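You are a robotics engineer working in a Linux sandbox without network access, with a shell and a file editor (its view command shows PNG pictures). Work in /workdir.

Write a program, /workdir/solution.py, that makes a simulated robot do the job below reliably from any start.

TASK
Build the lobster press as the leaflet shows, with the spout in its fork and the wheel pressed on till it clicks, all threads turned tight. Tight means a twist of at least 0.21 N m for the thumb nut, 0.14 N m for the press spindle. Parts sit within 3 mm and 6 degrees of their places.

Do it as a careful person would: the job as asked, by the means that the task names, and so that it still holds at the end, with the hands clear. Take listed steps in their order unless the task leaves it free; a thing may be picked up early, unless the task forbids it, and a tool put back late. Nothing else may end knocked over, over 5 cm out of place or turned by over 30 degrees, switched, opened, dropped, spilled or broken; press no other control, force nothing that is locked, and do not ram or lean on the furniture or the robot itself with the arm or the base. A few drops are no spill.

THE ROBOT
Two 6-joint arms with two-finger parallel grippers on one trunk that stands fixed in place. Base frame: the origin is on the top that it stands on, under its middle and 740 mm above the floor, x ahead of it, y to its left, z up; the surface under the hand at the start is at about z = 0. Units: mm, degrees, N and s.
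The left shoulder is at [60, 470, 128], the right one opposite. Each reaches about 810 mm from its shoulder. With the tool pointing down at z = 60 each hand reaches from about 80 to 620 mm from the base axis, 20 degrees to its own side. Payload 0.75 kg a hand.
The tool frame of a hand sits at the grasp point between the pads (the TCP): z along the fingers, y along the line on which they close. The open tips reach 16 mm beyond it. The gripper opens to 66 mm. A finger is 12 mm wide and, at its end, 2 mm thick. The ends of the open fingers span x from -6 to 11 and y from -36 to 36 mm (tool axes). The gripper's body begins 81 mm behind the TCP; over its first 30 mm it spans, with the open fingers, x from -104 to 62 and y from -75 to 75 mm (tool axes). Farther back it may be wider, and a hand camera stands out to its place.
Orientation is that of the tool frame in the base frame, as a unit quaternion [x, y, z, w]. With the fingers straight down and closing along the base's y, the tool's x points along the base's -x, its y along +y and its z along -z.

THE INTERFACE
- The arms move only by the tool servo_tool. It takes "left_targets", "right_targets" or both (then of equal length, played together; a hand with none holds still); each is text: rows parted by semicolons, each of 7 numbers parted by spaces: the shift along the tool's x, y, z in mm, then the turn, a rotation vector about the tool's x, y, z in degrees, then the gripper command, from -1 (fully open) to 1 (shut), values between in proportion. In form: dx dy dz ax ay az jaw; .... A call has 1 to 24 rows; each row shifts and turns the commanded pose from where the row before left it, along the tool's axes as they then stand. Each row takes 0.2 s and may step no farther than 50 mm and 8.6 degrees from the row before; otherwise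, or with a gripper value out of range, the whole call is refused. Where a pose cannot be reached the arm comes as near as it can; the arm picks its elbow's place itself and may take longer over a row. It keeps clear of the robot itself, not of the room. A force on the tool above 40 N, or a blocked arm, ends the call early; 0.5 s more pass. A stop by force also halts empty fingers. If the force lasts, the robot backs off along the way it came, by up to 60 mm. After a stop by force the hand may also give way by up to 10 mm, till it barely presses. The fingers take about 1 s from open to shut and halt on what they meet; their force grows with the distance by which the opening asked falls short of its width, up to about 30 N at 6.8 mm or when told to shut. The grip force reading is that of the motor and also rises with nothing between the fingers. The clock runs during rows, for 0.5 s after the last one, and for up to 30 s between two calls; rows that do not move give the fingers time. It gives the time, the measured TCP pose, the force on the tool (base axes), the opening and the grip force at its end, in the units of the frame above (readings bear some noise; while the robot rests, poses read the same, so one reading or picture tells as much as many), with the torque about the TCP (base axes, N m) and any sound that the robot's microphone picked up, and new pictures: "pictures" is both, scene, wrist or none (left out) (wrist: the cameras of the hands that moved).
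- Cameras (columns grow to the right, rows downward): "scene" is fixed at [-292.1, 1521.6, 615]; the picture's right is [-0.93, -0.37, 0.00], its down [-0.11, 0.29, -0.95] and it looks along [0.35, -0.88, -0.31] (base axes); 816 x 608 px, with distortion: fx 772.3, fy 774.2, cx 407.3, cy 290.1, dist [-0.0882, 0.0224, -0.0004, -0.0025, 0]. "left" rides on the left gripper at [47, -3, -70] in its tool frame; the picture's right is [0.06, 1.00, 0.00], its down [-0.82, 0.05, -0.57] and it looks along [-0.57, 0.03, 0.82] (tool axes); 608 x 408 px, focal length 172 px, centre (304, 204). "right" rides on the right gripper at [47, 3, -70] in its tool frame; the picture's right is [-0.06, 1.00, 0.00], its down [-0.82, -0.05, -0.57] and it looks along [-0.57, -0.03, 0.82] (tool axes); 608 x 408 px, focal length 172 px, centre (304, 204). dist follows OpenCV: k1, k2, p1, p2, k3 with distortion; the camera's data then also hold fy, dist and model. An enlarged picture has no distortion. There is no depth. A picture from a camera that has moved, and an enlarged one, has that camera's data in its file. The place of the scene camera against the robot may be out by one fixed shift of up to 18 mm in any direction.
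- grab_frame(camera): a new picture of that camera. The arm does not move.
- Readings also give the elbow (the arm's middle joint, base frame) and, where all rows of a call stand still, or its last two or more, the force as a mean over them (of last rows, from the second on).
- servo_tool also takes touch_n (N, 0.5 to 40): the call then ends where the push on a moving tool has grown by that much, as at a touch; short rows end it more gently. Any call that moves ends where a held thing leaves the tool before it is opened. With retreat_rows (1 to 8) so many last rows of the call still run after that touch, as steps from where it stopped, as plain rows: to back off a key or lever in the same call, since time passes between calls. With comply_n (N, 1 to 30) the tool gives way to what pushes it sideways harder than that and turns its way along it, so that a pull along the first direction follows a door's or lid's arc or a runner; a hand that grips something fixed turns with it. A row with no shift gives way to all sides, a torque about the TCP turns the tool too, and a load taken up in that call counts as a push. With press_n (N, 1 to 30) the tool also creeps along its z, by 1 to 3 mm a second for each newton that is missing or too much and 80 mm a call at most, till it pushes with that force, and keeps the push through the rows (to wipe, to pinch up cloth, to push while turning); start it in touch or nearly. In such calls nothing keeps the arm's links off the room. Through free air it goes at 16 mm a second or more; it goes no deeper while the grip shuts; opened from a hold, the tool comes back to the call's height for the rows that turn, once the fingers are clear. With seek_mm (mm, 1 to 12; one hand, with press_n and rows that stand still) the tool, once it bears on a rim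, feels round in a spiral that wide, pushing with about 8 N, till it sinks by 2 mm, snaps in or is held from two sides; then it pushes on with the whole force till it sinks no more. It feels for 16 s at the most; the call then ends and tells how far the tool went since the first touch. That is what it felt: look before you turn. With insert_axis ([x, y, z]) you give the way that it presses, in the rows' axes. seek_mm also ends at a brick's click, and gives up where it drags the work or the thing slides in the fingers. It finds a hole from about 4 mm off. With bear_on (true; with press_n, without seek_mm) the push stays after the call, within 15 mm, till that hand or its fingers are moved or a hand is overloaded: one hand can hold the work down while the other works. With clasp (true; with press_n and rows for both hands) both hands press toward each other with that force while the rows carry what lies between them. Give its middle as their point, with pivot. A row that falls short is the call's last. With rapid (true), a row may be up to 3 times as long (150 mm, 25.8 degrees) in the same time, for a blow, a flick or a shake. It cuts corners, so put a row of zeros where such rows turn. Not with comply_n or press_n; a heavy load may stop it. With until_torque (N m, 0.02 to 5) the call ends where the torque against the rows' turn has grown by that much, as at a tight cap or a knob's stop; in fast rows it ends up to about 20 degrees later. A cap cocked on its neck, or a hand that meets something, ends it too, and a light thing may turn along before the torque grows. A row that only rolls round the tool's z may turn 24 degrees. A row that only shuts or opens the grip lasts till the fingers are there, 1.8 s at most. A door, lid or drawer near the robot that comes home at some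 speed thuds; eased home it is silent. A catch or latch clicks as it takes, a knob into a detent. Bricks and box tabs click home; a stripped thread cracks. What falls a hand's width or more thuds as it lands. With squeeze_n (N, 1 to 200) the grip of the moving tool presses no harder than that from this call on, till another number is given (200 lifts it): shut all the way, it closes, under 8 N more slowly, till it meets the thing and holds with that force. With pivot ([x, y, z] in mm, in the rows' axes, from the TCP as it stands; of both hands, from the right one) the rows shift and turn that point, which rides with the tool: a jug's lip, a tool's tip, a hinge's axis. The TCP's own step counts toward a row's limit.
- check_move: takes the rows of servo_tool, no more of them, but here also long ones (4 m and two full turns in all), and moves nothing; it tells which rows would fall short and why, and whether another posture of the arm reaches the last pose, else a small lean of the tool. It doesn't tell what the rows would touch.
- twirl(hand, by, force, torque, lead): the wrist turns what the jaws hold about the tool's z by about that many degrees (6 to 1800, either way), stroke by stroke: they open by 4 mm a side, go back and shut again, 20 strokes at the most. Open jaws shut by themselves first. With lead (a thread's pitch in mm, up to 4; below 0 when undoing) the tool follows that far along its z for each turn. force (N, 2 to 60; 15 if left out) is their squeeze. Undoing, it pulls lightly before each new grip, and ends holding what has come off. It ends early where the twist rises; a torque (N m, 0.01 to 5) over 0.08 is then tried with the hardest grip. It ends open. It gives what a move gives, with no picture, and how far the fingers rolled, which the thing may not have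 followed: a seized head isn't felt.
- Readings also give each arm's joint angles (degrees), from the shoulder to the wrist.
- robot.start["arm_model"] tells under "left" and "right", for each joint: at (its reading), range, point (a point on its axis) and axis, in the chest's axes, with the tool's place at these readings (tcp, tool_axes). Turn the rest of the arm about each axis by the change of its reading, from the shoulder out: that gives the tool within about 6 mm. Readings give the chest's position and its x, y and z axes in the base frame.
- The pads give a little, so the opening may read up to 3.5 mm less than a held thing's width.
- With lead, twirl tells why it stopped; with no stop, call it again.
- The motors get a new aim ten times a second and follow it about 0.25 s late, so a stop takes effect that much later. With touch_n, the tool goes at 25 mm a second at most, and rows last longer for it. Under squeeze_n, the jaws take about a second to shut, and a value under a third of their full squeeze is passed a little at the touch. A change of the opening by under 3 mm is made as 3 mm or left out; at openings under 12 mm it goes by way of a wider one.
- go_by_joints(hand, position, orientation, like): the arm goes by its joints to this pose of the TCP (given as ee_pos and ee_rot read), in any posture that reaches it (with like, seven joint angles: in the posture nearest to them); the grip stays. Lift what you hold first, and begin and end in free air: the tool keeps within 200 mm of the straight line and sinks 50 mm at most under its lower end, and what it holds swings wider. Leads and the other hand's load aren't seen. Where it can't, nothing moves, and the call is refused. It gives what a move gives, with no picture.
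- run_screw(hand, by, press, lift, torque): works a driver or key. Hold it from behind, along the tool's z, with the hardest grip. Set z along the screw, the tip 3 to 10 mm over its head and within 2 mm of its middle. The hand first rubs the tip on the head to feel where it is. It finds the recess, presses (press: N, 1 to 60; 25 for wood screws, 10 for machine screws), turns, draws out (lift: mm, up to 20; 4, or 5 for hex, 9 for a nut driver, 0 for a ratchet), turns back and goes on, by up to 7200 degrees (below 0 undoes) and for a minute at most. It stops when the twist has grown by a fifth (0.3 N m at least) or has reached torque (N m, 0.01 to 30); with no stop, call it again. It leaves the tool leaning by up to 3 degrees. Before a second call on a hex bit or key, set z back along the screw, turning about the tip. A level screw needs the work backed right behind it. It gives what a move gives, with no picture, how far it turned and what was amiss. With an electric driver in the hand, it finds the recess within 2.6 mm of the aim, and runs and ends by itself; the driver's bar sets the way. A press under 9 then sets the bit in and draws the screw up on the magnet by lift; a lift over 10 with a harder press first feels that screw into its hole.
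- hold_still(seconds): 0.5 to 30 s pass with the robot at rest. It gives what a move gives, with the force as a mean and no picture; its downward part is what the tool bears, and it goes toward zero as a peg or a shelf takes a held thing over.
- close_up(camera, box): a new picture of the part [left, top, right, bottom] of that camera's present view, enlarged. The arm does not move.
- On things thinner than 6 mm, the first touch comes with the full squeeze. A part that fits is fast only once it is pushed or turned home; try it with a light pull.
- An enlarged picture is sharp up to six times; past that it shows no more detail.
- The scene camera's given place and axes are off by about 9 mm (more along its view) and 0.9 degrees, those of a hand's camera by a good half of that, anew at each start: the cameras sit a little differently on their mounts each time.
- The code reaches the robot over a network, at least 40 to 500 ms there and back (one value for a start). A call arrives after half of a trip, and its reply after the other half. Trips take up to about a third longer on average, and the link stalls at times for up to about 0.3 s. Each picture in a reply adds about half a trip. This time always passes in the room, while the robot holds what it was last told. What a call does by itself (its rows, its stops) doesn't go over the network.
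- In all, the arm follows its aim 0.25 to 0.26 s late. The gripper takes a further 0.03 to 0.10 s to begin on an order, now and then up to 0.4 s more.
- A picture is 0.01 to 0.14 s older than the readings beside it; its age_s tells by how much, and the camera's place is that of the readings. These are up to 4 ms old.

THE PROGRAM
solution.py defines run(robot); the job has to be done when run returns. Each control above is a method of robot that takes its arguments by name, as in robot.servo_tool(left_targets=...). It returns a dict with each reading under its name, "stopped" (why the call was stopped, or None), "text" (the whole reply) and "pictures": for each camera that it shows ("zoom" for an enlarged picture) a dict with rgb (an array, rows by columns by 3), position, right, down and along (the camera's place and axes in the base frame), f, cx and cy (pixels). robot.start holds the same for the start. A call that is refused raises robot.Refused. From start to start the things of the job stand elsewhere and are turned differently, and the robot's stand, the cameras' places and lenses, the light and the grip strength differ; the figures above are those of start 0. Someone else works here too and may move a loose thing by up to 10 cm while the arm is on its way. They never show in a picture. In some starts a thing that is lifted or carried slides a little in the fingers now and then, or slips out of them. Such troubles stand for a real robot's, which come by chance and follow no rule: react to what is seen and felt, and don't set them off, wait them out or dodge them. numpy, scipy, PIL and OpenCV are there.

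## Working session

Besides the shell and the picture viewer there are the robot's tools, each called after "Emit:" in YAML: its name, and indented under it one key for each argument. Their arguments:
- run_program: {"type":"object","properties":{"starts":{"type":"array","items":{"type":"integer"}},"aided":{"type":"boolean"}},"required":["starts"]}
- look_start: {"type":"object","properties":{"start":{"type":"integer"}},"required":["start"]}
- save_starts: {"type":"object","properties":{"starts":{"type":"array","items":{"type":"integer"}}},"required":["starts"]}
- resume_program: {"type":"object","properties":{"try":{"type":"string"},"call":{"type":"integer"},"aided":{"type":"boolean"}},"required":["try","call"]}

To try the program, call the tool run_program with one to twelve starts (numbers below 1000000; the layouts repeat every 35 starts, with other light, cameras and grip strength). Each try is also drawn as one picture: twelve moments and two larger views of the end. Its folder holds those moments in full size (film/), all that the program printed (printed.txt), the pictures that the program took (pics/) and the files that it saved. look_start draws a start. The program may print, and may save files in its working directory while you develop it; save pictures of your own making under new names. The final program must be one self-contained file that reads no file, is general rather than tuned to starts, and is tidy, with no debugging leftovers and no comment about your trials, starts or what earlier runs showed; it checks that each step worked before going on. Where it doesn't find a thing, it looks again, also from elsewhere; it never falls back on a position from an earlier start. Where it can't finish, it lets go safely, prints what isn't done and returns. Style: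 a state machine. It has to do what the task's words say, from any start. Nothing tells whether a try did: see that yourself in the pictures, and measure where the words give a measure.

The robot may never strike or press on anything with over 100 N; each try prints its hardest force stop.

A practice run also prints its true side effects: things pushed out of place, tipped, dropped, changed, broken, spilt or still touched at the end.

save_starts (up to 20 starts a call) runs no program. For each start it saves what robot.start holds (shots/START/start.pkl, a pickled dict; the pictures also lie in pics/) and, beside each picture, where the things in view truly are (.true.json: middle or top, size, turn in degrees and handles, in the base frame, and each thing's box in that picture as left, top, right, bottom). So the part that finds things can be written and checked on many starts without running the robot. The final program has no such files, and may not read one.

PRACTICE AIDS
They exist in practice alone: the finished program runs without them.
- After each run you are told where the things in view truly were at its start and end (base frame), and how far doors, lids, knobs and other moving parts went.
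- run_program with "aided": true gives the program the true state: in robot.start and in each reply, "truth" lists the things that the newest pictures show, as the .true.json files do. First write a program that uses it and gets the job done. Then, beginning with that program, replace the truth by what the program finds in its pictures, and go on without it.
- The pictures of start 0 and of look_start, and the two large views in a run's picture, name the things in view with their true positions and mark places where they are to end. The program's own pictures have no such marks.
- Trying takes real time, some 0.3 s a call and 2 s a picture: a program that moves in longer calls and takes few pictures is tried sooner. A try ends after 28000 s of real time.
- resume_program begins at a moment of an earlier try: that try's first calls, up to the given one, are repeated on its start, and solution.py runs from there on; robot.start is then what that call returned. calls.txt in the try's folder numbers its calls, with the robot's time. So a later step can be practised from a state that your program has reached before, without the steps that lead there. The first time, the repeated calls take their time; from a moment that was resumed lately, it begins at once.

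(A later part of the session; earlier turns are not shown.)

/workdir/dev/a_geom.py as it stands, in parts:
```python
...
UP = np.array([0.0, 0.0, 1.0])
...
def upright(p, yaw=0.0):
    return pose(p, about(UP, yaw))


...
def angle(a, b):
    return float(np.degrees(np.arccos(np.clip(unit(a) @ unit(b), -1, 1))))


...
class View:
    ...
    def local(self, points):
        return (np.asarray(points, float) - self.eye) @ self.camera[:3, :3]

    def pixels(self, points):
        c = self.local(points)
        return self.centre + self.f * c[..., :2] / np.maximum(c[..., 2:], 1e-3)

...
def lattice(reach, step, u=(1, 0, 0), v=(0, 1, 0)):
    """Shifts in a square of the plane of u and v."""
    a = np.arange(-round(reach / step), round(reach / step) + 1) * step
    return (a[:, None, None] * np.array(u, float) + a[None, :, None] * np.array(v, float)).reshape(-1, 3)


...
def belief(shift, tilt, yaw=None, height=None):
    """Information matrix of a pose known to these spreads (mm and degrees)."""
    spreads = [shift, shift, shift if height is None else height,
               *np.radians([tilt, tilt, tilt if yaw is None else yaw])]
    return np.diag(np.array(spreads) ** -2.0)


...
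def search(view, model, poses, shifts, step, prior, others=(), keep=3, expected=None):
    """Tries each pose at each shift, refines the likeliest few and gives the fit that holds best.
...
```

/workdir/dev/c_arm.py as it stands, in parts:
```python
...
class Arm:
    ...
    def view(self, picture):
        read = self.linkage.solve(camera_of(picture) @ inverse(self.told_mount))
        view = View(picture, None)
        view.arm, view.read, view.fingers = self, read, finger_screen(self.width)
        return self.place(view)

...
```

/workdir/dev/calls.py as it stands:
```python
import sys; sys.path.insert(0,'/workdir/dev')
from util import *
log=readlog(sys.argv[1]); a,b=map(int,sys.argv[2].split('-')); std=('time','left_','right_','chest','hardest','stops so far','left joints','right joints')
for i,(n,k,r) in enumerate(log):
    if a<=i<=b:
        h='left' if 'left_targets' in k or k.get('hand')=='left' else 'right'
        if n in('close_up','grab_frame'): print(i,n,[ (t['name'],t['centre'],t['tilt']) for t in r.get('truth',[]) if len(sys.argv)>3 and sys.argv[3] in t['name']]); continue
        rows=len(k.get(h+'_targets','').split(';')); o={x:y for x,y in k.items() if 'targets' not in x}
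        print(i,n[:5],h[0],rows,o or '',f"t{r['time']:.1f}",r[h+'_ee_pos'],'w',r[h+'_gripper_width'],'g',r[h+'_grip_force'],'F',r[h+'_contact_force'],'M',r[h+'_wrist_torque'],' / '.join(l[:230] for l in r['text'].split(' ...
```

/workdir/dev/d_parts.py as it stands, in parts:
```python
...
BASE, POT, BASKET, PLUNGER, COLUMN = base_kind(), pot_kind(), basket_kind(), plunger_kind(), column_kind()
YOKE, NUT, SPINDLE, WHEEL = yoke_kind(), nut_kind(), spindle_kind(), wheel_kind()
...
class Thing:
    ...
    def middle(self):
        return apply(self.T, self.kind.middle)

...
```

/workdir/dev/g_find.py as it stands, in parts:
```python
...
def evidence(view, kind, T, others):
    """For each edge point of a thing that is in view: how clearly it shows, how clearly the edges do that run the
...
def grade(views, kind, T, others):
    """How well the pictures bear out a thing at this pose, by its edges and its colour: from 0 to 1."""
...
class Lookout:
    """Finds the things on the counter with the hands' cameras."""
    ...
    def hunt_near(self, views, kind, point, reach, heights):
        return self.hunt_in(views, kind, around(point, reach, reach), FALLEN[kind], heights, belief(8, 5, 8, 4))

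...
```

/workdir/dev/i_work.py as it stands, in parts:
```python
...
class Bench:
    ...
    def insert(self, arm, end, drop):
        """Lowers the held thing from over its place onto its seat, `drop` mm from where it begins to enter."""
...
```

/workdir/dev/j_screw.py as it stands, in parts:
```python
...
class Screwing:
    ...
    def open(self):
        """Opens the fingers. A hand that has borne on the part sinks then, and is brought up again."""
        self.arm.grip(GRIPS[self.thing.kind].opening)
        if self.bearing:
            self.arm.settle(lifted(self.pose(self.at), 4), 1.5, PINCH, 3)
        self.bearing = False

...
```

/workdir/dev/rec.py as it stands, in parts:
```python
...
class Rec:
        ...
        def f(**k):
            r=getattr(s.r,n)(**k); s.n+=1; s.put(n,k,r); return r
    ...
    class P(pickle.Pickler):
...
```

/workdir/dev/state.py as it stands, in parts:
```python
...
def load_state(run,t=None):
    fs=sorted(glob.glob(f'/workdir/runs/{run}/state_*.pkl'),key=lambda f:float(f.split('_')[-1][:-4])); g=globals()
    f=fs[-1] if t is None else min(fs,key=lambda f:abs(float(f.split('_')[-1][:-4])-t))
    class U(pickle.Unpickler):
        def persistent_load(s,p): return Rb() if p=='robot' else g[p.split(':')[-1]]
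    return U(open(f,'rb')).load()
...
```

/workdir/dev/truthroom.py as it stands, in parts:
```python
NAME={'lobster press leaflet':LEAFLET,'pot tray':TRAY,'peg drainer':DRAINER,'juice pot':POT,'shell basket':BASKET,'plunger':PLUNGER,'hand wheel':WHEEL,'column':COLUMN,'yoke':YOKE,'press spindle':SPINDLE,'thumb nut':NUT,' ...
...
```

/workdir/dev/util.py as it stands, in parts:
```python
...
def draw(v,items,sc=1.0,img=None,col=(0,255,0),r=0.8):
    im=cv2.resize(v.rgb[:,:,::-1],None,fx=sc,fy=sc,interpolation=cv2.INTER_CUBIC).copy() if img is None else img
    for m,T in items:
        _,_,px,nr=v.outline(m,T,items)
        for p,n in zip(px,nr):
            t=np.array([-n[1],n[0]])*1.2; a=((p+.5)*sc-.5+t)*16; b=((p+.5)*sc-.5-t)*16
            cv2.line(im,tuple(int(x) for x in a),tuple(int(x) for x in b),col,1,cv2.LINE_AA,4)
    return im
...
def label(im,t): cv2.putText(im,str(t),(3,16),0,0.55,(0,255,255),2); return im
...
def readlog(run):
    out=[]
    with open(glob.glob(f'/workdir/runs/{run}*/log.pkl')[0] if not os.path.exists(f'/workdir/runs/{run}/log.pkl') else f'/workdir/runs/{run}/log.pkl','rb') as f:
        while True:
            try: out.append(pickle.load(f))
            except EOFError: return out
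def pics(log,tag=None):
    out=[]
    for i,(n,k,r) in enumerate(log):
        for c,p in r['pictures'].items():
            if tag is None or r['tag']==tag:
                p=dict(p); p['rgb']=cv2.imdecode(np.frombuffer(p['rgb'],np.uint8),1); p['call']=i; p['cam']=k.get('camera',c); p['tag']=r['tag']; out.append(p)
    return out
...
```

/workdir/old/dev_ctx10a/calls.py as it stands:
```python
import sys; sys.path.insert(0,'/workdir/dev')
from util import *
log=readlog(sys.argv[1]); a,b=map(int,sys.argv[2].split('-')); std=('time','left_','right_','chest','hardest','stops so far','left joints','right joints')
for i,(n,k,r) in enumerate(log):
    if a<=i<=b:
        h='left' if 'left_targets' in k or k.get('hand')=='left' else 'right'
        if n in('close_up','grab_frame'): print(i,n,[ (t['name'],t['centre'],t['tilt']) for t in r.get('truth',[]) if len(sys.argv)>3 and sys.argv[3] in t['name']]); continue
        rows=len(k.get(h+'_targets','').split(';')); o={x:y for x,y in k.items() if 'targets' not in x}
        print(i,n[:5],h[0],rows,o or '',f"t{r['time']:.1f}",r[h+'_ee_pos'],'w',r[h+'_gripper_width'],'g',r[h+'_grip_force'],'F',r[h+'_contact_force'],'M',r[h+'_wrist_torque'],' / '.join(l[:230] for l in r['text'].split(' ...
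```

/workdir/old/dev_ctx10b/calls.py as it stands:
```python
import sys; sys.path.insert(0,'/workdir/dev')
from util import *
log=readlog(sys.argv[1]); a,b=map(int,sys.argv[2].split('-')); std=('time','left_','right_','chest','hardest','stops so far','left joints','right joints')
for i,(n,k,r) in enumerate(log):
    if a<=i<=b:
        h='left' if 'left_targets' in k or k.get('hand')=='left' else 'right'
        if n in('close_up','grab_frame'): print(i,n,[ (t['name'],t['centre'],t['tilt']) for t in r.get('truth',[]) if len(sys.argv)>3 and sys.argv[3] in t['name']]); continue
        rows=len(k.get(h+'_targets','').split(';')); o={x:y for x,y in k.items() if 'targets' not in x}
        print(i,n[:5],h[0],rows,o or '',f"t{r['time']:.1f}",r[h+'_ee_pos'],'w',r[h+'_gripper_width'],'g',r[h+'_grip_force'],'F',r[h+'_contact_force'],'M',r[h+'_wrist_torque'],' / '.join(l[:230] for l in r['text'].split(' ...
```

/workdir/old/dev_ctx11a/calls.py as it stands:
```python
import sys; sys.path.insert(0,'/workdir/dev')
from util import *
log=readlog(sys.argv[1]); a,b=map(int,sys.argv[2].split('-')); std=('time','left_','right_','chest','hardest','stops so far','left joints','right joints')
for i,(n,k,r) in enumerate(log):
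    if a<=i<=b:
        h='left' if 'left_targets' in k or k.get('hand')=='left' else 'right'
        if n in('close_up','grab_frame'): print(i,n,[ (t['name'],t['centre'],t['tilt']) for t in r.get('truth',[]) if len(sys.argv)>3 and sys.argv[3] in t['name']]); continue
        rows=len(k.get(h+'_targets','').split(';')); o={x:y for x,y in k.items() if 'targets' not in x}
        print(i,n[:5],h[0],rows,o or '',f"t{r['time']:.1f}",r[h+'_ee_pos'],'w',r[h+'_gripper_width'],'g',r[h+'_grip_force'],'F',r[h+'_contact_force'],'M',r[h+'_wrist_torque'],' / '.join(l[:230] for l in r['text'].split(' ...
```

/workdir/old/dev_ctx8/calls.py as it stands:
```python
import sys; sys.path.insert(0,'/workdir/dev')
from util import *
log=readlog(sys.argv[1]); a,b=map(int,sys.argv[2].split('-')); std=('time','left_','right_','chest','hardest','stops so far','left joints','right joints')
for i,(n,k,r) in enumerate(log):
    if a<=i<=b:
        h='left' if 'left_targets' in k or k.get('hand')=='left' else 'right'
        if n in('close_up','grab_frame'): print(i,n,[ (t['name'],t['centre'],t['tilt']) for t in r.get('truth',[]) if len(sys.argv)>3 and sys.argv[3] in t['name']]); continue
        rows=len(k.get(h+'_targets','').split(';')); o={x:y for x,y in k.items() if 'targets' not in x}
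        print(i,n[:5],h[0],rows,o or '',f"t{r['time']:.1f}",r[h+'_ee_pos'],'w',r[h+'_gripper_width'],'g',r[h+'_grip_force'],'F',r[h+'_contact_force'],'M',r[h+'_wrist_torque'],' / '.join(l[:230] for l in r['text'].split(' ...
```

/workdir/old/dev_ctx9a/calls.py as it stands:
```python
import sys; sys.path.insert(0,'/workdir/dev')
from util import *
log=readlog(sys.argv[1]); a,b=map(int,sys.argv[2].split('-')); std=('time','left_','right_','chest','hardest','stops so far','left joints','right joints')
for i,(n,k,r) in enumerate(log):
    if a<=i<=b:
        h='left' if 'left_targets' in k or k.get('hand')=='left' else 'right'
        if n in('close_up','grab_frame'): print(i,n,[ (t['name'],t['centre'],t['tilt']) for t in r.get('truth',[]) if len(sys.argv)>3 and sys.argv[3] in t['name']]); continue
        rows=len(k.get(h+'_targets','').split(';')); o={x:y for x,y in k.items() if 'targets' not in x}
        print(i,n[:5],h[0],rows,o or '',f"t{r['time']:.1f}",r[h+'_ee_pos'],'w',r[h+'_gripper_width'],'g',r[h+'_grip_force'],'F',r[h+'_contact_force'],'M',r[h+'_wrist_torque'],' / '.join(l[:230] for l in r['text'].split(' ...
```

```bash
cd /workdir; python3 dev/calls.py 042_start44 350-378 nut | cut -c1-300 | sed 's/stopped in row/STOP/; s/the force on the tool changed by as much as was asked.*/touch/; s/, .insert_axis[^}]*//' ; grep -A30 "TROUBLE #377" runs/042_start44/dev.txt | grep -v STOP | cut -c1-150
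```

```text
350 close_up [('thumb nut', [252.0, -183.0, 18.0], 0), ('thumb nut', [274.0, 68.0, 241.0], 0)]
351 servo l 2  t668.5 [275.4, 71.9, 210.6] w 27.0 g 33.3 F [2.2, -5.1, 0.6] M [0.08, 0.09, 0.02] 
352 servo l 1  t669.6 [275.8, 72.4, 209.1] w 27.0 g 32.4 F [2.6, -5.7, 0.7] M [0.14, 0.01, -0.04] 
353 servo l 2 {'touch_n': 8.0} t671.6 [275.3, 73.3, 201.2] w 27.0 g 33.2 F [-0.6, 2.0, -1.6] M [-0.14, -0.01, 0.0] STOP 2 (left hand): touch
354 servo l 1 {'touch_n': 8.0} t673.1 [275.1, 73.7, 200.9] w 27.0 g 33.0 F [-1.2, 1.0, 0.2] M [-0.06, -0.05, -0.02] STOP 1 (left hand): touch
355 servo l 1 {'touch_n': 10.4} t674.9 [274.9, 74.6, 200.8] w 27.0 g 33.0 F [-1.2, 3.7, -1.8] M [-0.11, -0.07, -0.05] STOP 1 (left hand): touch
356 servo l 3 {'press_n': 8, 'seek_mm': 6} t689.2 [283.1, 68.6, 194.6] w 26.1 g 33.1 F [0.2, 1.5, -0.9] M [-0.08, -0.01, 0.0] the left tool went since the first touch: [8.0, -5.2, -6.2] / STOP 3 (left hand): i
357 servo l 1 {'touch_n': 8.0} t690.5 [286.1, 67.9, 192.8] w 26.1 g 32.7 F [-1.1, 3.2, 4.4] M [-0.11, 0.02, -0.03] 
358 servo l 1 {'touch_n': 8.0} t692.0 [286.2, 68.4, 192.3] w 26.1 g 32.7 F [-1.6, 3.2, -2.9] M [-0.15, 0.02, 0.02] STOP 1 (left hand): touch
359 servo l 1 {'touch_n': 10.4} t693.2 [285.8, 67.8, 192.5] w 26.1 g 32.8 F [0.7, 0.0, 4.3] M [0.11, 0.09, 0.01] 
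360 servo l 1  t694.3 [285.3, 68.4, 197.2] w 26.1 g 32.8 F [-1.7, 2.4, -2.5] M [-0.09, -0.05, 0.04] 
361 servo l 5 {'until_torque': 0.13, 'press_n': 3} t696.5 [286.2, 66.6, 194.9] w 26.1 g 33.1 F [1.0, -1.7, 1.7] M [0.12, 0.04, -0.01] 
362 servo l 1  t697.7 [286.0, 66.8, 193.1] w 39.9 g 0.1 F [0.1, -0.6, 0.0] M [0.09, 0.07, 0.03] 
363 servo l 1  t698.8 [285.0, 67.8, 200.1] w 39.9 g 0.1 F [0.1, 0.5, -1.8] M [-0.08, -0.07, 0.02] 
364 servo l 5 {'until_torque': 0.2} t700.6 [285.3, 68.5, 193.9] w 39.9 g 0.1 F [1.9, -3.2, 1.6] M [0.05, 0.06, -0.02] 
365 servo l 4  t702.3 [285.8, 68.1, 241.6] w 39.9 g 0.1 F [-2.7, 5.1, -3.3] M [-0.08, -0.08, -0.01] 
366 servo l 1  t704.2 [285.6, 68.4, 241.8] w 66.0 g 0.0 F [-1.1, 1.3, -0.6] M [0.0, -0.05, 0.0] 
367 servo l 19  t709.4 [275.5, 72.1, 244.5] w 66.0 g 0.1 F [1.6, -3.8, 1.6] M [-0.09, -0.09, 0.02] 
368 servo l 1  t711.1 [274.6, 71.9, 245.1] w 39.9 g 0.1 F [0.0, -1.1, -1.7] M [-0.09, -0.07, -0.01] 
369 servo l 4 {'touch_n': 10.0} t713.7 [275.4, 73.6, 206.6] w 39.9 g 0.5 F [3.0, -4.1, 2.6] M [0.15, -0.01, 0.01] 
370 servo l 1 {'touch_n': 10.0} t715.2 [276.9, 74.7, 203.0] w 40.2 g 0.3 F [1.8, -1.4, 4.5] M [0.13, -0.02, 0.02] 
371 servo l 22 {'until_torque': 0.2} t720.5 [270.9, 71.8, 202.3] w 39.9 g 0.1 F [2.8, -5.1, 1.9] M [0.09, 0.06, 0.0] 
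372 servo l 1  t721.6 [274.3, 72.8, 203.3] w 39.9 g 0.2 F [-2.0, 3.2, -2.2] M [-0.07, 0.03, 0.0] 
373 servo l 1  t723.2 [274.8, 72.7, 204.6] w 0.0 g 25.8 F [-1.3, 2.3, -1.3] M [0.01, -0.05, -0.01] 
374 servo l 1  t724.9 [275.2, 72.8, 204.6] w 39.9 g 0.1 F [-0.7, 3.2, -0.7] M [0.02, -0.05, 0.04] 
375 servo l 1  t726.0 [274.7, 72.6, 204.7] w 39.9 g 0.0 F [1.3, -3.6, 0.1] M [-0.08, -0.1, 0.01] 
376 servo l 1  t727.4 [274.1, 72.6, 204.7] w 0.0 g 25.5 F [1.6, -3.8, 1.4] M [0.03, 0.05, -0.02] 
377 servo l 1  t729.6 [274.0, 72.6, 204.6] w 39.9 g 0.0 F [0.9, -0.8, 0.4] M [-0.02, 0.03, 0.02] 
378 servo l 5 {'touch_n': 20.0} t732.6 [274.7, 71.9, 259.8] w 39.9 g 0.1 F [-3.7, 4.3, -3.5] M [-0.07, -0.05, 0.01] 
!! TROUBLE #377 tighten: the fingers missed the nut
RECOVER nut #377 t 730 cpu 74
  #381 follow_press share 0.83/711 TRUE-est [-2.5  2.   0. ] tilt 0/0
CHOOSE nut #381 t 740 cpu 75
FIND nut #381 t 740 cpu 75
  #385 hunt nut 0.17 [300.  98. 210.] t8 | 0.10 [278.  76. 197.] t3 TRUE-est [  40.1   42.6 -196.8] tilt 90/8
  #385 hunt nut 0.20 [302.  94. 193.] t90 | 0.18 [291.  95. 193.] t93 TRUE-est [  38.    46.8 -180.1] tilt 90/90
  #385 hunt nut 0.20 [286. 102. 203.] t125 | 0.17 [286.  92. 193.] t122 TRUE-est [  53.6   39.1 -190.2] tilt 90/125
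  #387 hunt nut 0.43 [349. 141.  16.] t4 | 0.43 [341. 139.  36.] t3 TRUE-est [-8.8  0.1 -3.1] tilt 90/4
  #387 hunt nut 0.64 [344. 140.  13.] t91 | 0.42 [348. 140.  18.] t89 TRUE-est [-3.7  1.5 -0. ] tilt 90/91
  #387 hunt nut 0.49 [345. 133.  19.] t125 | 0.46 [348. 140.  16.] t127 TRUE-est [-5.3  7.6 -5.8] tilt 90/125
  #391 hunt nut 0.34 [349. 138.  16.] t3 TRUE-est [-8.9  2.6 -2.7] tilt 90/3
  #391 hunt nut 0.69 [344. 139.  12.] t91 | 0.56 [356. 138.  12.] t88 TRUE-est [-4.3  2.   0.9] tilt 90/91
  #391 hunt nut 0.37 [343. 131.  16.] t126 | 0.36 [348. 144.  13.] t124 TRUE-est [-3.2  9.9 -3.3] tilt 90/126
CHOOSE nut #391 t 763 cpu 82
  route 5.6 right open 40.0 direct lean 20->20
  route 18.9 left open 35.2 direct lean 30->90
TAKE nut #391 t 763 cpu 83
  #394 recheck share 0.94/97 grade 0.75 TRUE-est [-0.7  0.8  2.2] tilt 0/0
  #401 in hand w 27.0 share 0.81/90 moved [-0.2 -0.3 -1.1 0.0 -0.1 0.0] TRUE-est [-0.4  0.7  1.1] tilt 1/1
CARRY nut #401 t 782 cpu 83
  #403 in hand w 27.0 share 0.81/90 moved [-0.1 0.0 -0.0 0.0 0.0 0.0] TRUE-est [-1.9  1.3  1.5] tilt 1/1
  #404 register share 0.87/209 [0.2 0.2 0.3]
  #414 lower left -3.4 [-0.6 0.9 -3.4 1.3 -0.4 -0.1] F [-0.3  0.5 -3.3] w 26.1
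FASTEN nut #414 t 801 cpu 84
TIGHTEN nut #421 t 812 cpu 84
  #421 strokes left lean 0 span 332.0 turned 16
  #478 nip 0.38 turned 2184 left 0.0
```

```bash
cd /workdir; cat > /tmp/ns.py <<'E'
import sys,glob,re; sys.path.insert(0,'/workdir/dev')
from util import *
from state import runs
tot={}
for run in sum((runs(n) for n in ('037','039','040','042')),[]):
    txt=open(f'/workdir/runs/{run}/dev.txt').read(); log=None
    for m in re.finditer(r'^CARRY (\w+) #(\d+).*?^(FASTEN|!! TROUBLE|SET_DOWN)',txt,re.S|re.M):
        L=re.findall(r'#(\d+) lower left (\S+) \[(\S+) (\S+)',m[0]); 
        if not L: continue
        t=tot.setdefault(m[1],[0,0]); t[0]+=1
        log=log or readlog(run); n=int(L[0][0])+1
        if 'seek_mm' in log[n][1]:
            t[1]+=1; r=log[n][2]; w=re.search(r'first touch: (\[.*?\])',r['text']); h='left' if 'left_targets' in log[n][1] else 'right'
            print(m[1],run[1:3]+run[9:],n,'first',L[0][1:],'seek',w and w[1],f"{r['time']-log[n-1][2]['time']:.0f}s",(r['stopped'] or '')[28:52],'w',log[n-1][2][h+'_gripper_width'],r[h+'_gripper_width'],'then',L[1][1] if len(L)>1 else None,m[3][:4])
print(tot)
E
python3 /tmp/ns.py | sort -s -k1,1 | tr -d "'"
```

```text
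nut 372 408 first (1.9, 0.6, -0.6) seek [-1.1, 2.5, -6.1] 7s : it sank and bears agai w 26.7 26.0 then -4.2 FAST
nut 372 526 first (2.5, 0.2, 0.1) seek [0.9, -0.2, -1.4] 18s  w 26.7 26.0 then -4.8 FAST
nut 374 491 first (2.9, -1.3, 1.8) seek [-0.6, -2.6, -5.5] 10s : it sank and bears agai w 25.9 25.9 then -2.9 FAST
spindle 377 1163 first (4.9, 1.6, 0.2) seek [-0.5, 0.1, -0.7] 17s  w 28.9 28.9 then 4.2 FAST
yoke 377 851 first (7.1, -0.9, 0.4) seek [0.7, -0.2, -6.5] 6s ): it sank and bears aga w 37.6 37.6 then 0.3 FASTTraceback (most recent call last):
  File "/tmp/ns.py", line 12, in <module>
    if 'seek_mm' in log[n][1]:
                    ~~~^^^
IndexError: list index out of range
```

```bash
cd /workdir; sed -i "s/if 'seek_mm' in log\[n\]\[1\]:/if n<len(log) and 'seek_mm' in log[n][1]:/" /tmp/ns.py; python3 /tmp/ns.py | sort -s -k1,1 | tr -d "'" | sed 's/)*: it sank and bears aga*i*/SANK/'
```

```text
basket 4060 108 first (5.7, 0.7, -0.0) seek [0.1, 4.9, -0.1] 18s  w 2.2 2.2 then 3.9 FAST
column 3713 211 first (168.9, -0.1, -1.0) seek [3.2, 2.2, -2.3] 18s  w 20.9 20.7 then 3.7 FAST
column 3720 229 first (163.6, 0.2, 4.1) seek [7.0, -8.6, -1.9] 15s  w 20.0 18.7 then 89.8 !! T
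column 3720 265 first (161.3, 1.7, 1.2) seek [16.4, -7.4, -72.5] 21s  w 18.7 18.7 then -1.0 !! T
column 4043 177 first (4.2, -0.2, 0.2) seek [0.1, -0.9, -0.3] 18s  w 18.5 18.5 then 3.7 FAST
column 4262 254 first (161.6, -0.7, 1.8) seek [7.5, -9.2, -1.6] 10s  w 18.3 18.3 then -1.7 FAST
nut 372 408 first (1.9, 0.6, -0.6) seek [-1.1, 2.5, -6.1] 7s SANK w 26.7 26.0 then -4.2 FAST
nut 372 526 first (2.5, 0.2, 0.1) seek [0.9, -0.2, -1.4] 18s  w 26.7 26.0 then -4.8 FAST
nut 374 491 first (2.9, -1.3, 1.8) seek [-0.6, -2.6, -5.5] 10s SANK w 25.9 25.9 then -2.9 FAST
nut 3713 336 first (2.2, -0.2, 0.2) seek [-1.2, 2.1, -5.7] 7s SANK w 27.2 27.2 then -3.4 FAST
nut 3722 314 first (4.0, -0.4, -1.3) seek [-0.6, -0.5, -5.0] 4s SANK w 27.0 27.0 then -3.1 FAST
nut 4056 407 first (3.2, -0.2, 2.4) seek [6.7, -1.9, -0.4] 18s  w 26.1 26.1 then 2.2 !! T
nut 4056 427 first (2.6, 1.0, -0.8) seek [-0.6, -1.0, -5.7] 3s SANK w 26.1 26.1 then -3.4 FAST
nut 4244 356 first (2.3, -1.0, 1.7) seek [8.0, -5.2, -6.2] 14s SANK w 27.0 26.1 then -1.7 FAST
nut 4244 512 first (2.9, 1.4, -0.1) seek [5.6, -1.5, 0.0] 18s  w 27.0 27.0 then 2.7 !! T
nut 4244 537 first (2.8, 0.7, -0.2) seek [6.1, -1.6, -0.1] 18s  w 27.0 27.0 then 3.1 !! T
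nut 4244 557 first (2.7, -0.7, -0.1) seek [-1.4, -2.2, -5.7] 11s SANK w 27.0 26.7 then -3.0 FAST
nut 4245 414 first (2.1, -0.4, 2.6) seek [0.0, -2.6, -5.6] 9s SANK w 27.0 27.0 then -3.7 FAST
nut 4247 463 first (3.1, 0.7, 1.0) seek [0.2, -1.0, -4.0] 12s SANK w 26.9 26.9 then -1.1 FAST
nut 4254 393 first (1.8, -2.1, 3.6) seek [0.1, -2.8, -5.5] 6s SANK w 26.0 26.0 then -4.1 FAST
nut 4262 377 first (3.9, -0.1, -0.5) seek [-2.1, -0.6, -6.2] 8s SANK w 27.1 27.3 then -3.3 FAST
plunger 4245 172 first (4.1, 0.1, -1.2) seek [-3.8, 8.8, 0.2] 18s  w 21.1 21.1 then 1.8 FAST
spindle 377 1163 first (4.9, 1.6, 0.2) seek [-0.5, 0.1, -0.7] 17s  w 28.9 28.9 then 4.2 FAST
wheel 4263 800 first (15.3, -0.6, 1.1) seek [-4.4, 3.2, -1.5] 17s  w 22.6 22.6 then 13.4 !! T
wheel 4263 819 first (15.5, 0.3, 2.3) seek [7.0, -2.6, -0.3] 17s  w 22.6 22.6 then 15.0 !! T
wheel 4263 842 first (15.7, 0.5, -0.3) seek [6.4, -3.0, -0.1] 17s  w 22.6 22.6 then 10.9 !! T
wheel 4263 890 first (14.2, 0.2, 0.0) seek [13.1, 0.4, -2.7] 17s  w 23.4 23.0 then None !! T
yoke 377 851 first (7.1, -0.9, 0.4) seek [0.7, -0.2, -6.5] 6s SANK w 37.6 37.6 then 0.3 FAST
yoke 3712 263 first (5.4, -0.2, -0.8) seek [-0.4, -0.3, -1.1] 18s  w 38.4 37.8 then -1.0 FAST
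yoke 397 318 first (6.9, -0.6, -0.6) seek [0.4, 0.2, -6.5] 4s SANK w 38.0 37.6 then -0.2 FAST
yoke 3914 279 first (8.7, -0.7, -0.2) seek [-0.1, -0.6, -1.6] 18s  w 37.8 37.8 then 0.4 FAST
yoke 3924 236 first (27.6, 0.3, 0.3) seek [-3.0, 7.5, -27.2] 12s SANK w 37.8 37.8 then 0.5 FAST
yoke 3933 261 first (27.1, 0.2, 0.4) seek [-3.4, 7.8, -27.1] 11s SANK w 37.8 37.8 then None !! T
yoke 3933 284 first (8.0, 0.1, -0.9) seek [0.8, 1.1, -7.0] 8s SANK w 37.8 37.8 then -0.2 FAST
yoke 4038 246 first (25.1, -0.5, 0.9) seek [-1.4, -1.5, -26.2] 7s SANK w 37.8 37.8 then -0.7 FAST
{pot: [49, 0], basket: [45, 1], plunger: [43, 1], column: [84, 5], yoke: [43, 8], nut: [87, 15], spindle: [37, 1], wheel: [40, 4]}
```

```bash
cd /workdir; F='s/stopped in row/STOP/; s/the force on the tool changed by as much as was asked.*/touch/; s/, .insert_axis[^}]*//'; python3 dev/calls.py 042_start47 458-468 nut | cut -c1-300 | sed "$F"; python3 dev/calls.py 041_start43 37-43 nut | cut -c1-300 | sed "$F";  grep -A14 "TROUBLE #481" runs/042_start47/dev.txt | grep -v STOP | cut -c1-150
```

```text
458 servo r 2  t834.2 [193.8, 44.8, 209.8] w 26.9 g 33.2 F [0.4, -0.2, 0.3] M [-0.02, -0.02, 0.14] 
459 servo r 1  t835.1 [193.5, 44.5, 208.0] w 26.9 g 33.0 F [0.2, -0.5, 0.4] M [-0.05, 0.0, 0.09] 
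460 servo r 2 {'touch_n': 8.0} t836.9 [194.3, 45.8, 200.0] w 26.9 g 33.1 F [-2.2, -1.1, 1.4] M [0.05, 0.06, -0.05] STOP 2 (right hand): touch
461 servo r 1 {'touch_n': 8.0} t838.6 [194.4, 46.2, 199.9] w 26.9 g 33.2 F [-0.7, -0.4, 1.3] M [0.1, 0.08, -0.04] STOP 1 (right hand): touch
462 servo r 1 {'touch_n': 10.4} t840.3 [194.5, 46.1, 199.8] w 26.9 g 33.0 F [-1.1, -0.9, -0.1] M [0.05, 0.06, -0.02] STOP 1 (right hand): touch
463 servo r 3 {'press_n': 8, 'seek_mm': 6} t852.1 [194.6, 45.1, 195.6] w 26.9 g 33.0 F [2.4, 0.4, 2.4] M [-0.07, -0.01, 0.09] the right tool went since the first touch: [0.2, -1.0, -4.0] / STOP 3 (right hand): 
464 servo r 1 {'touch_n': 8.0} t853.7 [194.3, 45.0, 195.7] w 26.9 g 33.2 F [-2.6, -2.7, 0.3] M [-0.03, -0.04, -0.09] STOP 1 (right hand): touch
465 servo r 1 {'touch_n': 10.4} t855.3 [194.3, 45.0, 195.7] w 26.9 g 32.8 F [-0.7, 0.2, 0.3] M [-0.03, -0.13, -0.08] STOP 1 (right hand): touch
466 servo r 1  t856.3 [194.2, 45.0, 196.5] w 40.0 g 0.1 F [-1.3, -1.2, -0.9] M [-0.01, -0.07, -0.12] heard: thud
467 servo r 4  t857.8 [231.4, 18.2, 200.2] w 40.0 g 0.1 F [-2.4, -2.3, -0.1] M [-0.01, -0.05, -0.09] 
468 servo r 1  t859.5 [231.2, 17.9, 200.7] w 65.9 g 0.0 F [-1.4, -0.7, 0.8] M [0.01, -0.04, -0.07] 
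37 servo r 1  t888.7 [264.9, 145.5, 199.7] w 25.9 g 32.6 F [0.7, 0.9, -2.4] M [-0.03, -0.02, -0.09] 
38 servo r 1  t890.0 [265.7, 146.3, 203.4] w 25.9 g 33.7 F [4.2, 4.5, -1.9] M [0.0, 0.03, 0.03] 
39 servo r 3 {'touch_n': 8.0} t893.0 [265.1, 146.3, 189.7] w 25.9 g 32.9 F [-1.7, 0.2, -0.5] M [0.17, -0.06, 0.03] STOP 3 (right hand): touch
40 servo r 1 {'touch_n': 8.0} t894.5 [265.2, 146.3, 189.7] w 25.9 g 32.5 F [-1.0, -0.5, 4.8] M [-0.11, -0.15, -0.13] 
41 servo r 1 {'touch_n': 10.4} t896.1 [265.2, 146.2, 189.3] w 25.9 g 32.9 F [-0.3, 2.1, 1.7] M [0.04, 0.04, 0.05] STOP 1 (right hand): touch
42 servo r 1  t897.4 [266.8, 146.4, 188.9] w 39.5 g 0.1 F [0.5, 1.7, -0.7] M [0.12, 0.05, 0.09] 
43 servo r 4  t899.1 [299.4, 111.2, 201.3] w 39.9 g 0.0 F [4.9, 6.6, -1.1] M [-0.02, -0.01, -0.09] 
!! TROUBLE #481 tighten: the fingers missed the nut
RECOVER nut #481 t 885 cpu 89
  #485 follow_press share 0.83/769 TRUE-est [-2.5 -0.1  0. ] tilt 0/0
CHOOSE nut #485 t 895 cpu 89
FIND nut #485 t 895 cpu 89
  #489 hunt nut 0.13 [193.  80. 194.] t3 | 0.13 [214.  93. 205.] t2 TRUE-est [149.2  37.6  -9.5] tilt 0/3
  #489 hunt nut 0.21 [213.  93. 191.] t86 | 0.13 [216.  84. 204.] t89 TRUE-est [129.   25.3  -5.6] tilt 0/86
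  #489 hunt nut 0.10 [221.  93. 191.] t131 | 0.07 [216.  93. 202.] t128 TRUE-est [120.7  25.4  -5.6] tilt 0/131
  #491 hunt nut 0.11 [248. 161.  36.] t3 | 0.09 [249. 159.  18.] t1 TRUE-est [ -32.2 -121.2   -0.7] tilt 90/3
  #491 hunt nut 0.14 [250. 163.  18.] t92 | 0.00 [202. 113.  36.] t91 TRUE-est [ -33.8 -122.6   17.2] tilt 90/92
  #491 hunt nut 0.14 [226. 149.  18.] t123 | 0.14 [221. 151.  35.] t124 TRUE-est [ -10.2 -109.4   17.2] tilt 90/123
  #493 hunt nut 0.09 [240. 142.  18.] t1 | 0.07 [233. 148.  35.] t1 TRUE-est [ -23.8 -102.4   17.3] tilt 90/1
  #493 hunt nut 0.06 [252. 146.  35.] t92 | 0.04 [250. 158.  18.] t90 TRUE-est [ -35.6 -106.    -0.1] tilt 90/92
  #493 hunt nut 0.18 [248. 148.  36.] t124 | 0.17 [237. 140.  35.] t123 TRUE-est [ -31.8 -108.4   -1.2] tilt 90/124
  #496 hunt nut 0.00 [ 7. 56. 18.] t1 | 0.00 [194. -24.  36.] t2 TRUE-est [208.6 -15.9  17.3] tilt 90/1
```

```bash
cd /workdir; awk '/^CHOOSE nut/{p=1} p' runs/042_start37/dev.txt | grep -v "STOP\|nip\|register\|lower" | cut -c1-150 | sed -n 1,75p
```

```text
CHOOSE nut #390 t 718 cpu 72
  route 4.0 right open 40.0 via [370. -20.] lean 0->0
  route 11.0 right open 40.0 via [330. -20.] lean 0->0
TAKE nut #390 t 718 cpu 79
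  ! recheck the nut is not where it was
!! TROUBLE #393 take: the nut is not where it was
RECOVER nut #393 t 734 cpu 79
CHOOSE nut #393 t 734 cpu 79
FIND nut #393 t 734 cpu 79
  #395 hunt nut 0.49 [ 279. -130.   13.] t6 | 0.03 [ 293. -151.   18.] t0 TRUE-est [ 2.6 -2.5  5.4] tilt 0/6
  #395 hunt nut 0.43 [ 278. -127.   17.] t85 | 0.35 [ 276. -130.   19.] t89 TRUE-est [ 4.1 -4.9  0.6] tilt 0/85
  #395 hunt nut 0.30 [ 280. -130.   16.] t127 | 0.28 [ 279. -129.   16.] t126 TRUE-est [ 1.8 -2.2  1.6] tilt 0/127
  #399 hunt nut 0.46 [ 280. -130.   13.] t0 | 0.00 [240. -90.  13.] t1 TRUE-est [ 2.  -1.8  4.9] tilt 0/0
  #399 hunt nut 0.31 [ 280. -132.   18.] t87 | 0.30 [ 280. -129.   14.] t89 TRUE-est [ 2.1 -0.4  0.3] tilt 0/87
  #399 hunt nut 0.34 [ 280. -129.   14.] t126 | 0.33 [ 283. -130.   10.] t126 TRUE-est [ 1.5 -3.1  4.2] tilt 0/126
CHOOSE nut #399 t 749 cpu 85
  route 11.0 right open 40.0 via [330. -20.] lean 0->0
  route 4.2 right open 40.0 via [370. -20.] lean 0->0
TAKE nut #399 t 749 cpu 91
  #401 recheck share 0.67/72 grade 0.62 TRUE-est [ 1.4 -0.3  0.8] tilt 0/0
  #408 in hand w 26.1 share 0.72/80 moved [-1.1 -0.3 0.3 0.1 -0.0 -0.0] TRUE-est [ 1.8 -0.5  1.7] tilt 0/0
SET_DOWN nut #408 t 771 cpu 91
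  FORCED DROP nut row 3 from z 103 w 0.0
!! TROUBLE #410 set_down: forced drop
RECOVER nut #410 t 775 cpu 91
CHOOSE nut #413 t 782 cpu 91
FIND nut #413 t 782 cpu 91
  #415 hunt nut 0.45 [ 288. -123.   18.] t2 | 0.45 [ 285. -126.   38.] t3 TRUE-est [0.4 0.  0.4] tilt 0/2
  #415 hunt nut 0.29 [ 284. -125.   19.] t86 | 0.29 [ 284. -127.   37.] t86 TRUE-est [ 4.3  2.2 -1.1] tilt 0/86
  #415 hunt nut 0.35 [ 287. -130.   16.] t124 | 0.34 [ 289. -126.   16.] t126 TRUE-est [0.6 6.9 2. ] tilt 0/124
  #419 hunt nut 0.48 [ 285. -122.   15.] t1 | 0.00 [281. -96.  21.] t2 TRUE-est [ 3.  -1.   3.3] tilt 0/1
  #419 hunt nut 0.34 [ 282. -123.   14.] t92 | 0.32 [ 287. -129.   12.] t102 TRUE-est [ 6.5 -0.4  3.8] tilt 0/92
  #419 hunt nut 0.38 [ 287. -121.   13.] t130 | 0.36 [ 288. -123.   13.] t128 TRUE-est [ 1.4 -2.4  5. ] tilt 0/130
CHOOSE nut #419 t 795 cpu 97
  route 11.0 right open 40.0 via [330. -20.] lean 0->0
  route 4.1 right open 40.0 via [370. -20.] lean 0->0
TAKE nut #419 t 795 cpu 104
  #421 recheck share 0.65/72 grade 0.56 TRUE-est [ 1.7 -0.1  0.8] tilt 0/0
  #430 in hand w 27.0 share 0.85/85 moved [-1.2 -0.4 2.0 0.1 -0.0 0.0] TRUE-est [ 2.6 -0.3  1.6] tilt 1/0
SET_DOWN nut #430 t 820 cpu 104
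  #432 in hand w 27.0 share 0.81/86 moved [0.1 -0.0 -0.1 0.1 -0.1 -0.0] TRUE-est [ 1.7 -0.8  1.2] tilt 1/0
CHOOSE nut #439 t 837 cpu 104
  route 16.0 right open 40.0 via [310. -20.] lean 0->0
  route 1.4 left open 40.0 direct lean 0->0
TAKE nut #439 t 837 cpu 108
  #442 recheck share 0.77/95 grade 0.69 TRUE-est [ 0.8 -0.6  1.7] tilt 0/0
  #457 in hand w 27.0 share 0.72/85 moved [-0.9 0.4 1.5 0.0 0.1 -0.0] TRUE-est [ 1.8 -1.2  1.2] tilt 1/1
CARRY nut #457 t 869 cpu 108
  #459 in hand w 27.0 share 0.82/85 moved [0.1 -0.0 -0.1 -0.0 0.1 -0.0] TRUE-est [ 2.2 -0.5  2.4] tilt 0/1
FASTEN nut #465 t 881 cpu 109
TIGHTEN nut #471 t 891 cpu 109
  #471 strokes left lean 0 span 328.0 turned 18
CHECK nut #540 t 1100 cpu 110
CHOOSE nut #540 t 1100 cpu 110
  route 11.0 right open 40.0 via [330. -20.] lean 0->0
TAKE nut #540 t 1100 cpu 115
  #543 recheck share 0.82/94 grade 0.65 TRUE-est [ 1.3 -0.9  1.7] tilt 0/0
!! TROUBLE #547 take: the fingers missed the nut
RECOVER nut #547 t 1118 cpu 115
CHOOSE nut #550 t 1124 cpu 115
FIND nut #550 t 1124 cpu 115
  #552 hunt nut 0.38 [ 273. -364.   18.] t3 | 0.05 [ 266. -339.   18.] t2 TRUE-est [2.9 1.5 0. ] tilt 0/3
  #552 hunt nut 0.44 [ 272. -362.   20.] t87 | 0.43 [ 272. -366.   20.] t90 TRUE-est [ 4.5 -0.6 -2.1] tilt 0/87
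  #552 hunt nut 0.57 [ 272. -369.   17.] t129 | 0.56 [ 276. -368.   15.] t129 TRUE-est [4.4 6.2 1.2] tilt 0/129
  #556 hunt nut 0.43 [ 275. -361.   12.] t11 | 0.02 [ 300. -364.   13.] t4 TRUE-est [ 0.6 -2.   5.7] tilt 0/11
  #556 hunt nut 0.38 [ 275. -361.   13.] t90 | 0.34 [ 271. -364.   12.] t94 TRUE-est [ 1.4 -1.8  5.2] tilt 0/90
  #556 hunt nut 0.43 [ 274. -359.   13.] t129 | 0.42 [ 275. -359.   13.] t127 TRUE-est [ 2.2 -4.1  5.1] tilt 0/129
CHOOSE nut #556 t 1139 cpu 122
  route 7.3 right open 40.0 direct lean 41->90
TAKE nut #556 t 1139 cpu 123
  #558 recheck share 0.48/96 grade 0.27 TRUE-est [ 1.9 -1.8  6. ] tilt 0/133
  #570 in hand w 25.2 share 0.48/68 moved [0.0 0.0 0.0 0.0 0.0 0.0] TRUE-est [5.9 7.7 8.5] tilt 4/132
CARRY nut #570 t 1168 cpu 124
  #573 in hand w 24.9 share 0.49/72 moved [0.0 0.0 0.0 0.0 0.0 0.0] TRUE-est [  4.8 -14.4  -3.4] tilt 134/1
FASTEN nut #587 t 1194 cpu 125
```

```bash
cd /workdir; cat > /tmp/cr.py <<'E'
import sys; sys.path.insert(0,'/workdir/dev')
from state import *
run='042_start37'; log=readlog(run); j=load_state(run,1124); ims=[]; P=np.array([275.,-362,18])
for p in pics(log):
    if p['call'] in (552,554,556,558):
        v={a.name:a for a in j.room.arms}[p['cam']].view(p)
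        c=v.pixels(P[None])[0].astype(int); r=int(36*v.f/v.local(P)[2])
        T=upright((275,-362,4)); f=search(v,NUT.model,[T],lattice(10,1),1.5,belief(8,.3,6,.8)); print(p['call'],round(v.f),r,f.T[:3,3].round(1),round(f.share,2),round(grade([v],NUT,f.T,[]),2),evidence(v,NUT,f.T,[]).mean(0).round(2))
        k=4; im=draw(v,[(NUT.model,f.T)],k); im0=draw(v,[],k)
        ims.append(np.vstack([label(cv2.resize(np.ascontiguousarray(i[k*max(c[1]-r,0):k*(c[1]+r),k*max(c[0]-r,0):k*(c[0]+r)]),(300,300),interpolation=cv2.INTER_AREA),p['call']) for i in (im0,im)]))
cv2.imwrite('v/a.png',np.hstack(ims))
for i,(n,k,r) in enumerate(log):
    for t in r.get('truth',[]):
        if isinstance(t,dict) and 'drainer' in t['name']:
            s=(t['centre'],t['yaw'])
            if s!=globals().get('o'): print(i,s); o=s
E
python3 /tmp/cr.py
```

```text
552 352 50 [ 273.6 -364.4    4. ] 0.7 0.38 [0.38 0.37 0.93 1.  ]
554 450 81 [ 273.5 -360.8    3.9] 0.92 0.38 [0.38 0.33 1.   1.  ]
556 452 80 [ 273.4 -361.     3.7] 0.88 0.54 [0.54 0.53 0.89 0.95]
558 855 212 [ 272.8 -363.8    3.5] 0.82 0.5 [0.5  0.43 0.67 0.88]
0 ([363.0, -200.0, 17.0], -90.0)
271 ([362.0, -201.0, 17.0], -90.0)
547 ([365.0, -234.0, 17.0], -77.0)
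567 ([368.0, -236.0, 17.0], -76.0)
568 ([367.0, -238.0, 17.0], -76.0)
```

View /workdir/v/a.png

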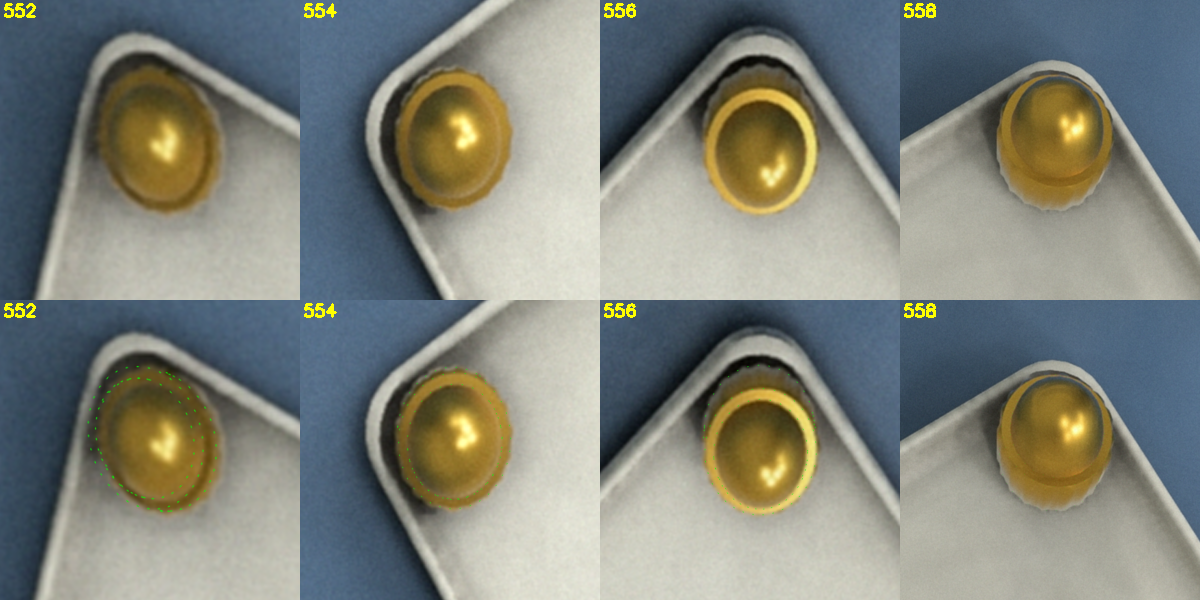

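```bash
cd /workdir; F='s/stopped in row/STOP/; s/the force on the tool changed by as much as was asked.*/touch/; s/, .insert_axis[^}]*//'; python3 dev/calls.py 042_start37 541-550 drainer | cut -c1-220 | sed "$F"; python3 - <<'E'
import sys; sys.path.insert(0,'/workdir/dev')
from util import *
log=readlog('042_start37')
for i in range(542,549): print(i,[(t['name'][:6],t['centre'],t['yaw']) for t in log[i][2].get('truth',[]) if isinstance(t,dict) and t['name'][:5] in('peg d','thumb')])
E
```

```text
541 servo l 10  t1107.7 [351.3, 445.7, 278.8] w 66.1 g 0.0 F [3.4, -0.4, 1.1] M [-0.05, -0.07, 0.0] 
542 servo r 11  t1110.8 [250.2, -307.1, 100.1] w 66.1 g 0.0 F [2.2, 1.3, 0.1] M [-0.03, 0.11, -0.01] 
543 close_up [('peg drainer', [362.0, -201.0, 17.0], 0)]
544 servo r 1  t1113.0 [249.9, -307.4, 99.7] w 40.0 g 0.0 F [1.7, 2.2, 0.2] M [-0.06, 0.12, 0.01] 
545 servo r 2  t1114.3 [247.7, -307.2, 58.6] w 40.0 g 0.1 F [0.0, 0.5, 2.6] M [-0.09, 0.04, 0.01] 
546 servo r 4 {'touch_n': 10.0} t1116.4 [247.7, -306.8, 28.1] w 40.0 g 0.1 F [0.6, 0.3, 2.2] M [-0.08, 0.11, -0.03] 
547 servo r 1  t1117.9 [247.1, -306.2, 27.2] w 2.6 g 33.1 F [0.6, 0.9, 5.3] M [-0.09, 0.14, -0.26] 
548 servo r 1  t1119.2 [247.0, -306.5, 26.2] w 18.6 g 0.1 F [1.0, 1.6, 0.6] M [-0.11, 0.11, -0.02] 
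549 servo r 5 {'touch_n': 20.0} t1122.7 [247.9, -306.9, 81.9] w 18.6 g 0.0 F [-0.4, -0.4, -2.9] M [0.03, -0.1, -0.01] 
550 servo r 1  t1124.4 [248.2, -307.0, 82.7] w 65.5 g 0.1 F [0.3, 0.8, -3.1] M [0.11, -0.05, -0.01] 
542 [('thumb ', [272.0, 73.0, 185.0], -167.0), ('thumb ', [245.0, -306.0, 18.0], 93.0), ('peg dr', [362.0, -201.0, 17.0], -90.0)]
543 [('thumb ', [272.0, 73.0, 185.0], -167.0), ('thumb ', [245.0, -306.0, 18.0], 93.0), ('peg dr', [362.0, -201.0, 17.0], -90.0)]
544 [('thumb ', [272.0, 73.0, 185.0], -167.0), ('thumb ', [245.0, -306.0, 18.0], 93.0), ('peg dr', [362.0, -201.0, 17.0], -90.0)]
545 [('thumb ', [272.0, 73.0, 185.0], -167.0), ('thumb ', [245.0, -306.0, 18.0], 93.0), ('peg dr', [362.0, -201.0, 17.0], -90.0)]
546 [('thumb ', [272.0, 73.0, 185.0], -167.0), ('thumb ', [245.0, -306.0, 18.0], 93.0), ('peg dr', [362.0, -201.0, 17.0], -90.0)]
547 [('thumb ', [272.0, 73.0, 185.0], -167.0), ('thumb ', [276.0, -363.0, 18.0], 160.0), ('peg dr', [365.0, -234.0, 17.0], -77.0)]
548 [('thumb ', [272.0, 73.0, 185.0], -167.0), ('thumb ', [276.0, -363.0, 18.0], 160.0), ('peg dr', [365.0, -234.0, 17.0], -77.0)]
```

```bash
cd /workdir; python3 - <<'E'
import sys,re; sys.path.insert(0,'/workdir/dev')
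from util import *
from state import runs
for run in sum((runs(n) for n in ('036','037','039','040','042')),[]):
    txt=open(f'/workdir/runs/{run}/dev.txt').read()
    for m in re.finditer(r'TROUBLE #(\d+) take: (the fingers missed the (\w+)|the (\w+) is not where)',txt):
        log=readlog(run); n=int(m[1]); out=[]; prev={}
        for i in range(max(n-9,1),min(n+4,len(log))):
            cur={}
            for t in log[i][2].get('truth',[]):
                if isinstance(t,dict): cur.setdefault(t['name'],[]).append(np.array(t['centre']))
            for k in cur:
                if k in prev and len(prev[k])==len(cur[k]):
                    d=max(np.linalg.norm(a-b) for a,b in zip(cur[k],prev[k]))
                    if d>8:
                        h='left' if 'left_targets' in log[i][1] else 'right'
                        out.append(f"{i-n}:{k} {d:.0f}mm {log[i][0][:5]} z{log[i][2].get(h+'_ee_pos',[0,0,0])[2]} w{log[i][2].get(h+'_gripper_width')}")
            prev.update(cur)
        print(run,n,m[2][4:22],m[3] or '',out)
E
```

```text
036_start12 365 fingers missed the nut ['-4:thumb nut 48mm servo z53.2 w39.6', '-3:thumb nut 40mm servo z23.0 w39.6']
036_start13 543 fingers missed the nut ['-2:thumb nut 63mm servo z47.3 w39.5', '-1:thumb nut 13mm servo z15.2 w39.3']
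036_start17 308 fingers missed the nut ['-5:thumb nut 60mm servo z90.6 w39.6']
037_start7 864 fingers missed the nut ['-4:thumb nut 18mm close z0 wNone', '-3:thumb nut 35mm servo z90.2 w39.9']
037_start13 650 spindle is not whe  []
039_start7 332 fingers missed the nut ['-4:thumb nut 12mm close z0 wNone', '-3:thumb nut 63mm servo z91.8 w39.9']
039_start23 522 fingers missed the spindle []
039_start23 563 spindle is not whe  []
039_start23 575 spindle is not whe  []
039_start23 615 fingers missed the spindle []
039_start23 687 spindle is not whe  ['-1:press spindle 106mm servo z91.9 w66.0']
039_start30 489 fingers missed the nut []
040_start46 290 fingers missed the nut ['-3:thumb nut 64mm servo z51.8 w39.8', '-2:thumb nut 11mm servo z19.3 w39.8']
040_start50 367 nut is not where  ['-1:thumb nut 64mm servo z92.3 w65.7', '0:thumb nut 30mm close z0 wNone']
042_start37 393 nut is not where  ['0:thumb nut 54mm close z0 wNone']
042_start37 547 fingers missed the nut ['0:thumb nut 65mm servo z27.2 w2.6', '0:press spindle 21mm servo z27.2 w2.6', '0:peg drainer 33mm servo z27.2 w2.6']
042_start42 339 fingers missed the nut ['-2:thumb nut 60mm servo z53.7 w39.9', '-1:thumb nut 37mm servo z21.6 w39.9']
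042_start64 85 fingers missed the pot ['-2:juice pot 13mm servo z48.7 w23.7']
```

```bash
cd /workdir; cat > dev/t_pin.py <<'E'
"""dataset of pinpoint view pairs with truth -> /tmp/pin.pkl ; evaluates Lookout.hunt_near variants"""
import sys,re,time; sys.path.insert(0,'/workdir/dev')
from state import *
def cases(nums,name):
    for run in sum((runs(n) for n in nums),[]):
        txt=open(f'/workdir/runs/{run}/dev.txt').read(); H=sorted({int(n) for n in re.findall(rf'#(\d+) hunt {name}',txt)})
        if not H or max(H)<75: continue
        log=readlog(run); P={p['call']:p for p in pics(log,'find')}; ST=sorted(float(x.split('_')[-1][:-4]) for x in glob.glob(f'/workdir/runs/{run}/state_*.pkl')); cnt=0
        for n in H:
            prev=[m for m in P if m<n]
            if n not in P or not prev or max(prev) in H or n-max(prev)>4 or cnt>3: continue
            t0=max(l[2].get('time',0) for l in log[:n]); j=load_state(run,max(t for t in ST if t<=t0+0.6)); kind=j.steps[0].kind
            V=[{a.name:a for a in j.room.arms}[P[m]['cam']].view(P[m]) for m in (max(prev),n)]
            C=[t for t in log[n][2].get('truth',[]) if isinstance(t,dict) and NAME.get(t['name']) is kind and not any(np.linalg.norm(b.middle-t['centre'])<12 and b.kind is kind for b in j.room.things)]
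            C=[t for t in C if all(np.abs(v.pixels(np.array(t['centre']))-v.centre).max()<120 for v in V)]
            if C: cnt+=1; yield run,n,j,V,kind,C[0]
if __name__=='__main__':
    for run,n,j,V,kind,t in cases(('036','037','039','040','041','042'),sys.argv[1]):
        c=np.array(t['centre'],float); t1=time.time()
        f=j.lookout.hunt_near(V,kind,c*[1,1,0]+[0,0,c[2]],20,[max(c[2]-kind.middle[2],0)])
        ok=lambda th:min(abs(th.tilt-t['tilt']),abs(180-th.tilt-t['tilt']) if kind in(COLUMN,) else 999)<16
        g=max((m for m,th in f if ok(th)),default=0); b=max(((m,round(th.tilt)) for m,th in f if not ok(th)),default=(0,0))
        print(run[1:3]+run[9:],n,'tilt',t['tilt'],f'z {c[2]:.0f} good {g:.2f} bad {b[0]:.2f}/{b[1]} look',[round(angle(v.eye-c,UP)) for v in V],'sep',round(angle(V[0].eye-c,V[1].eye-c)),f'{time.time()-t1:.0f}s','<<<' if g<b[0]+0.1 else '')
E
python3 dev/t_pin.py nut
```

```text
(no output)
```

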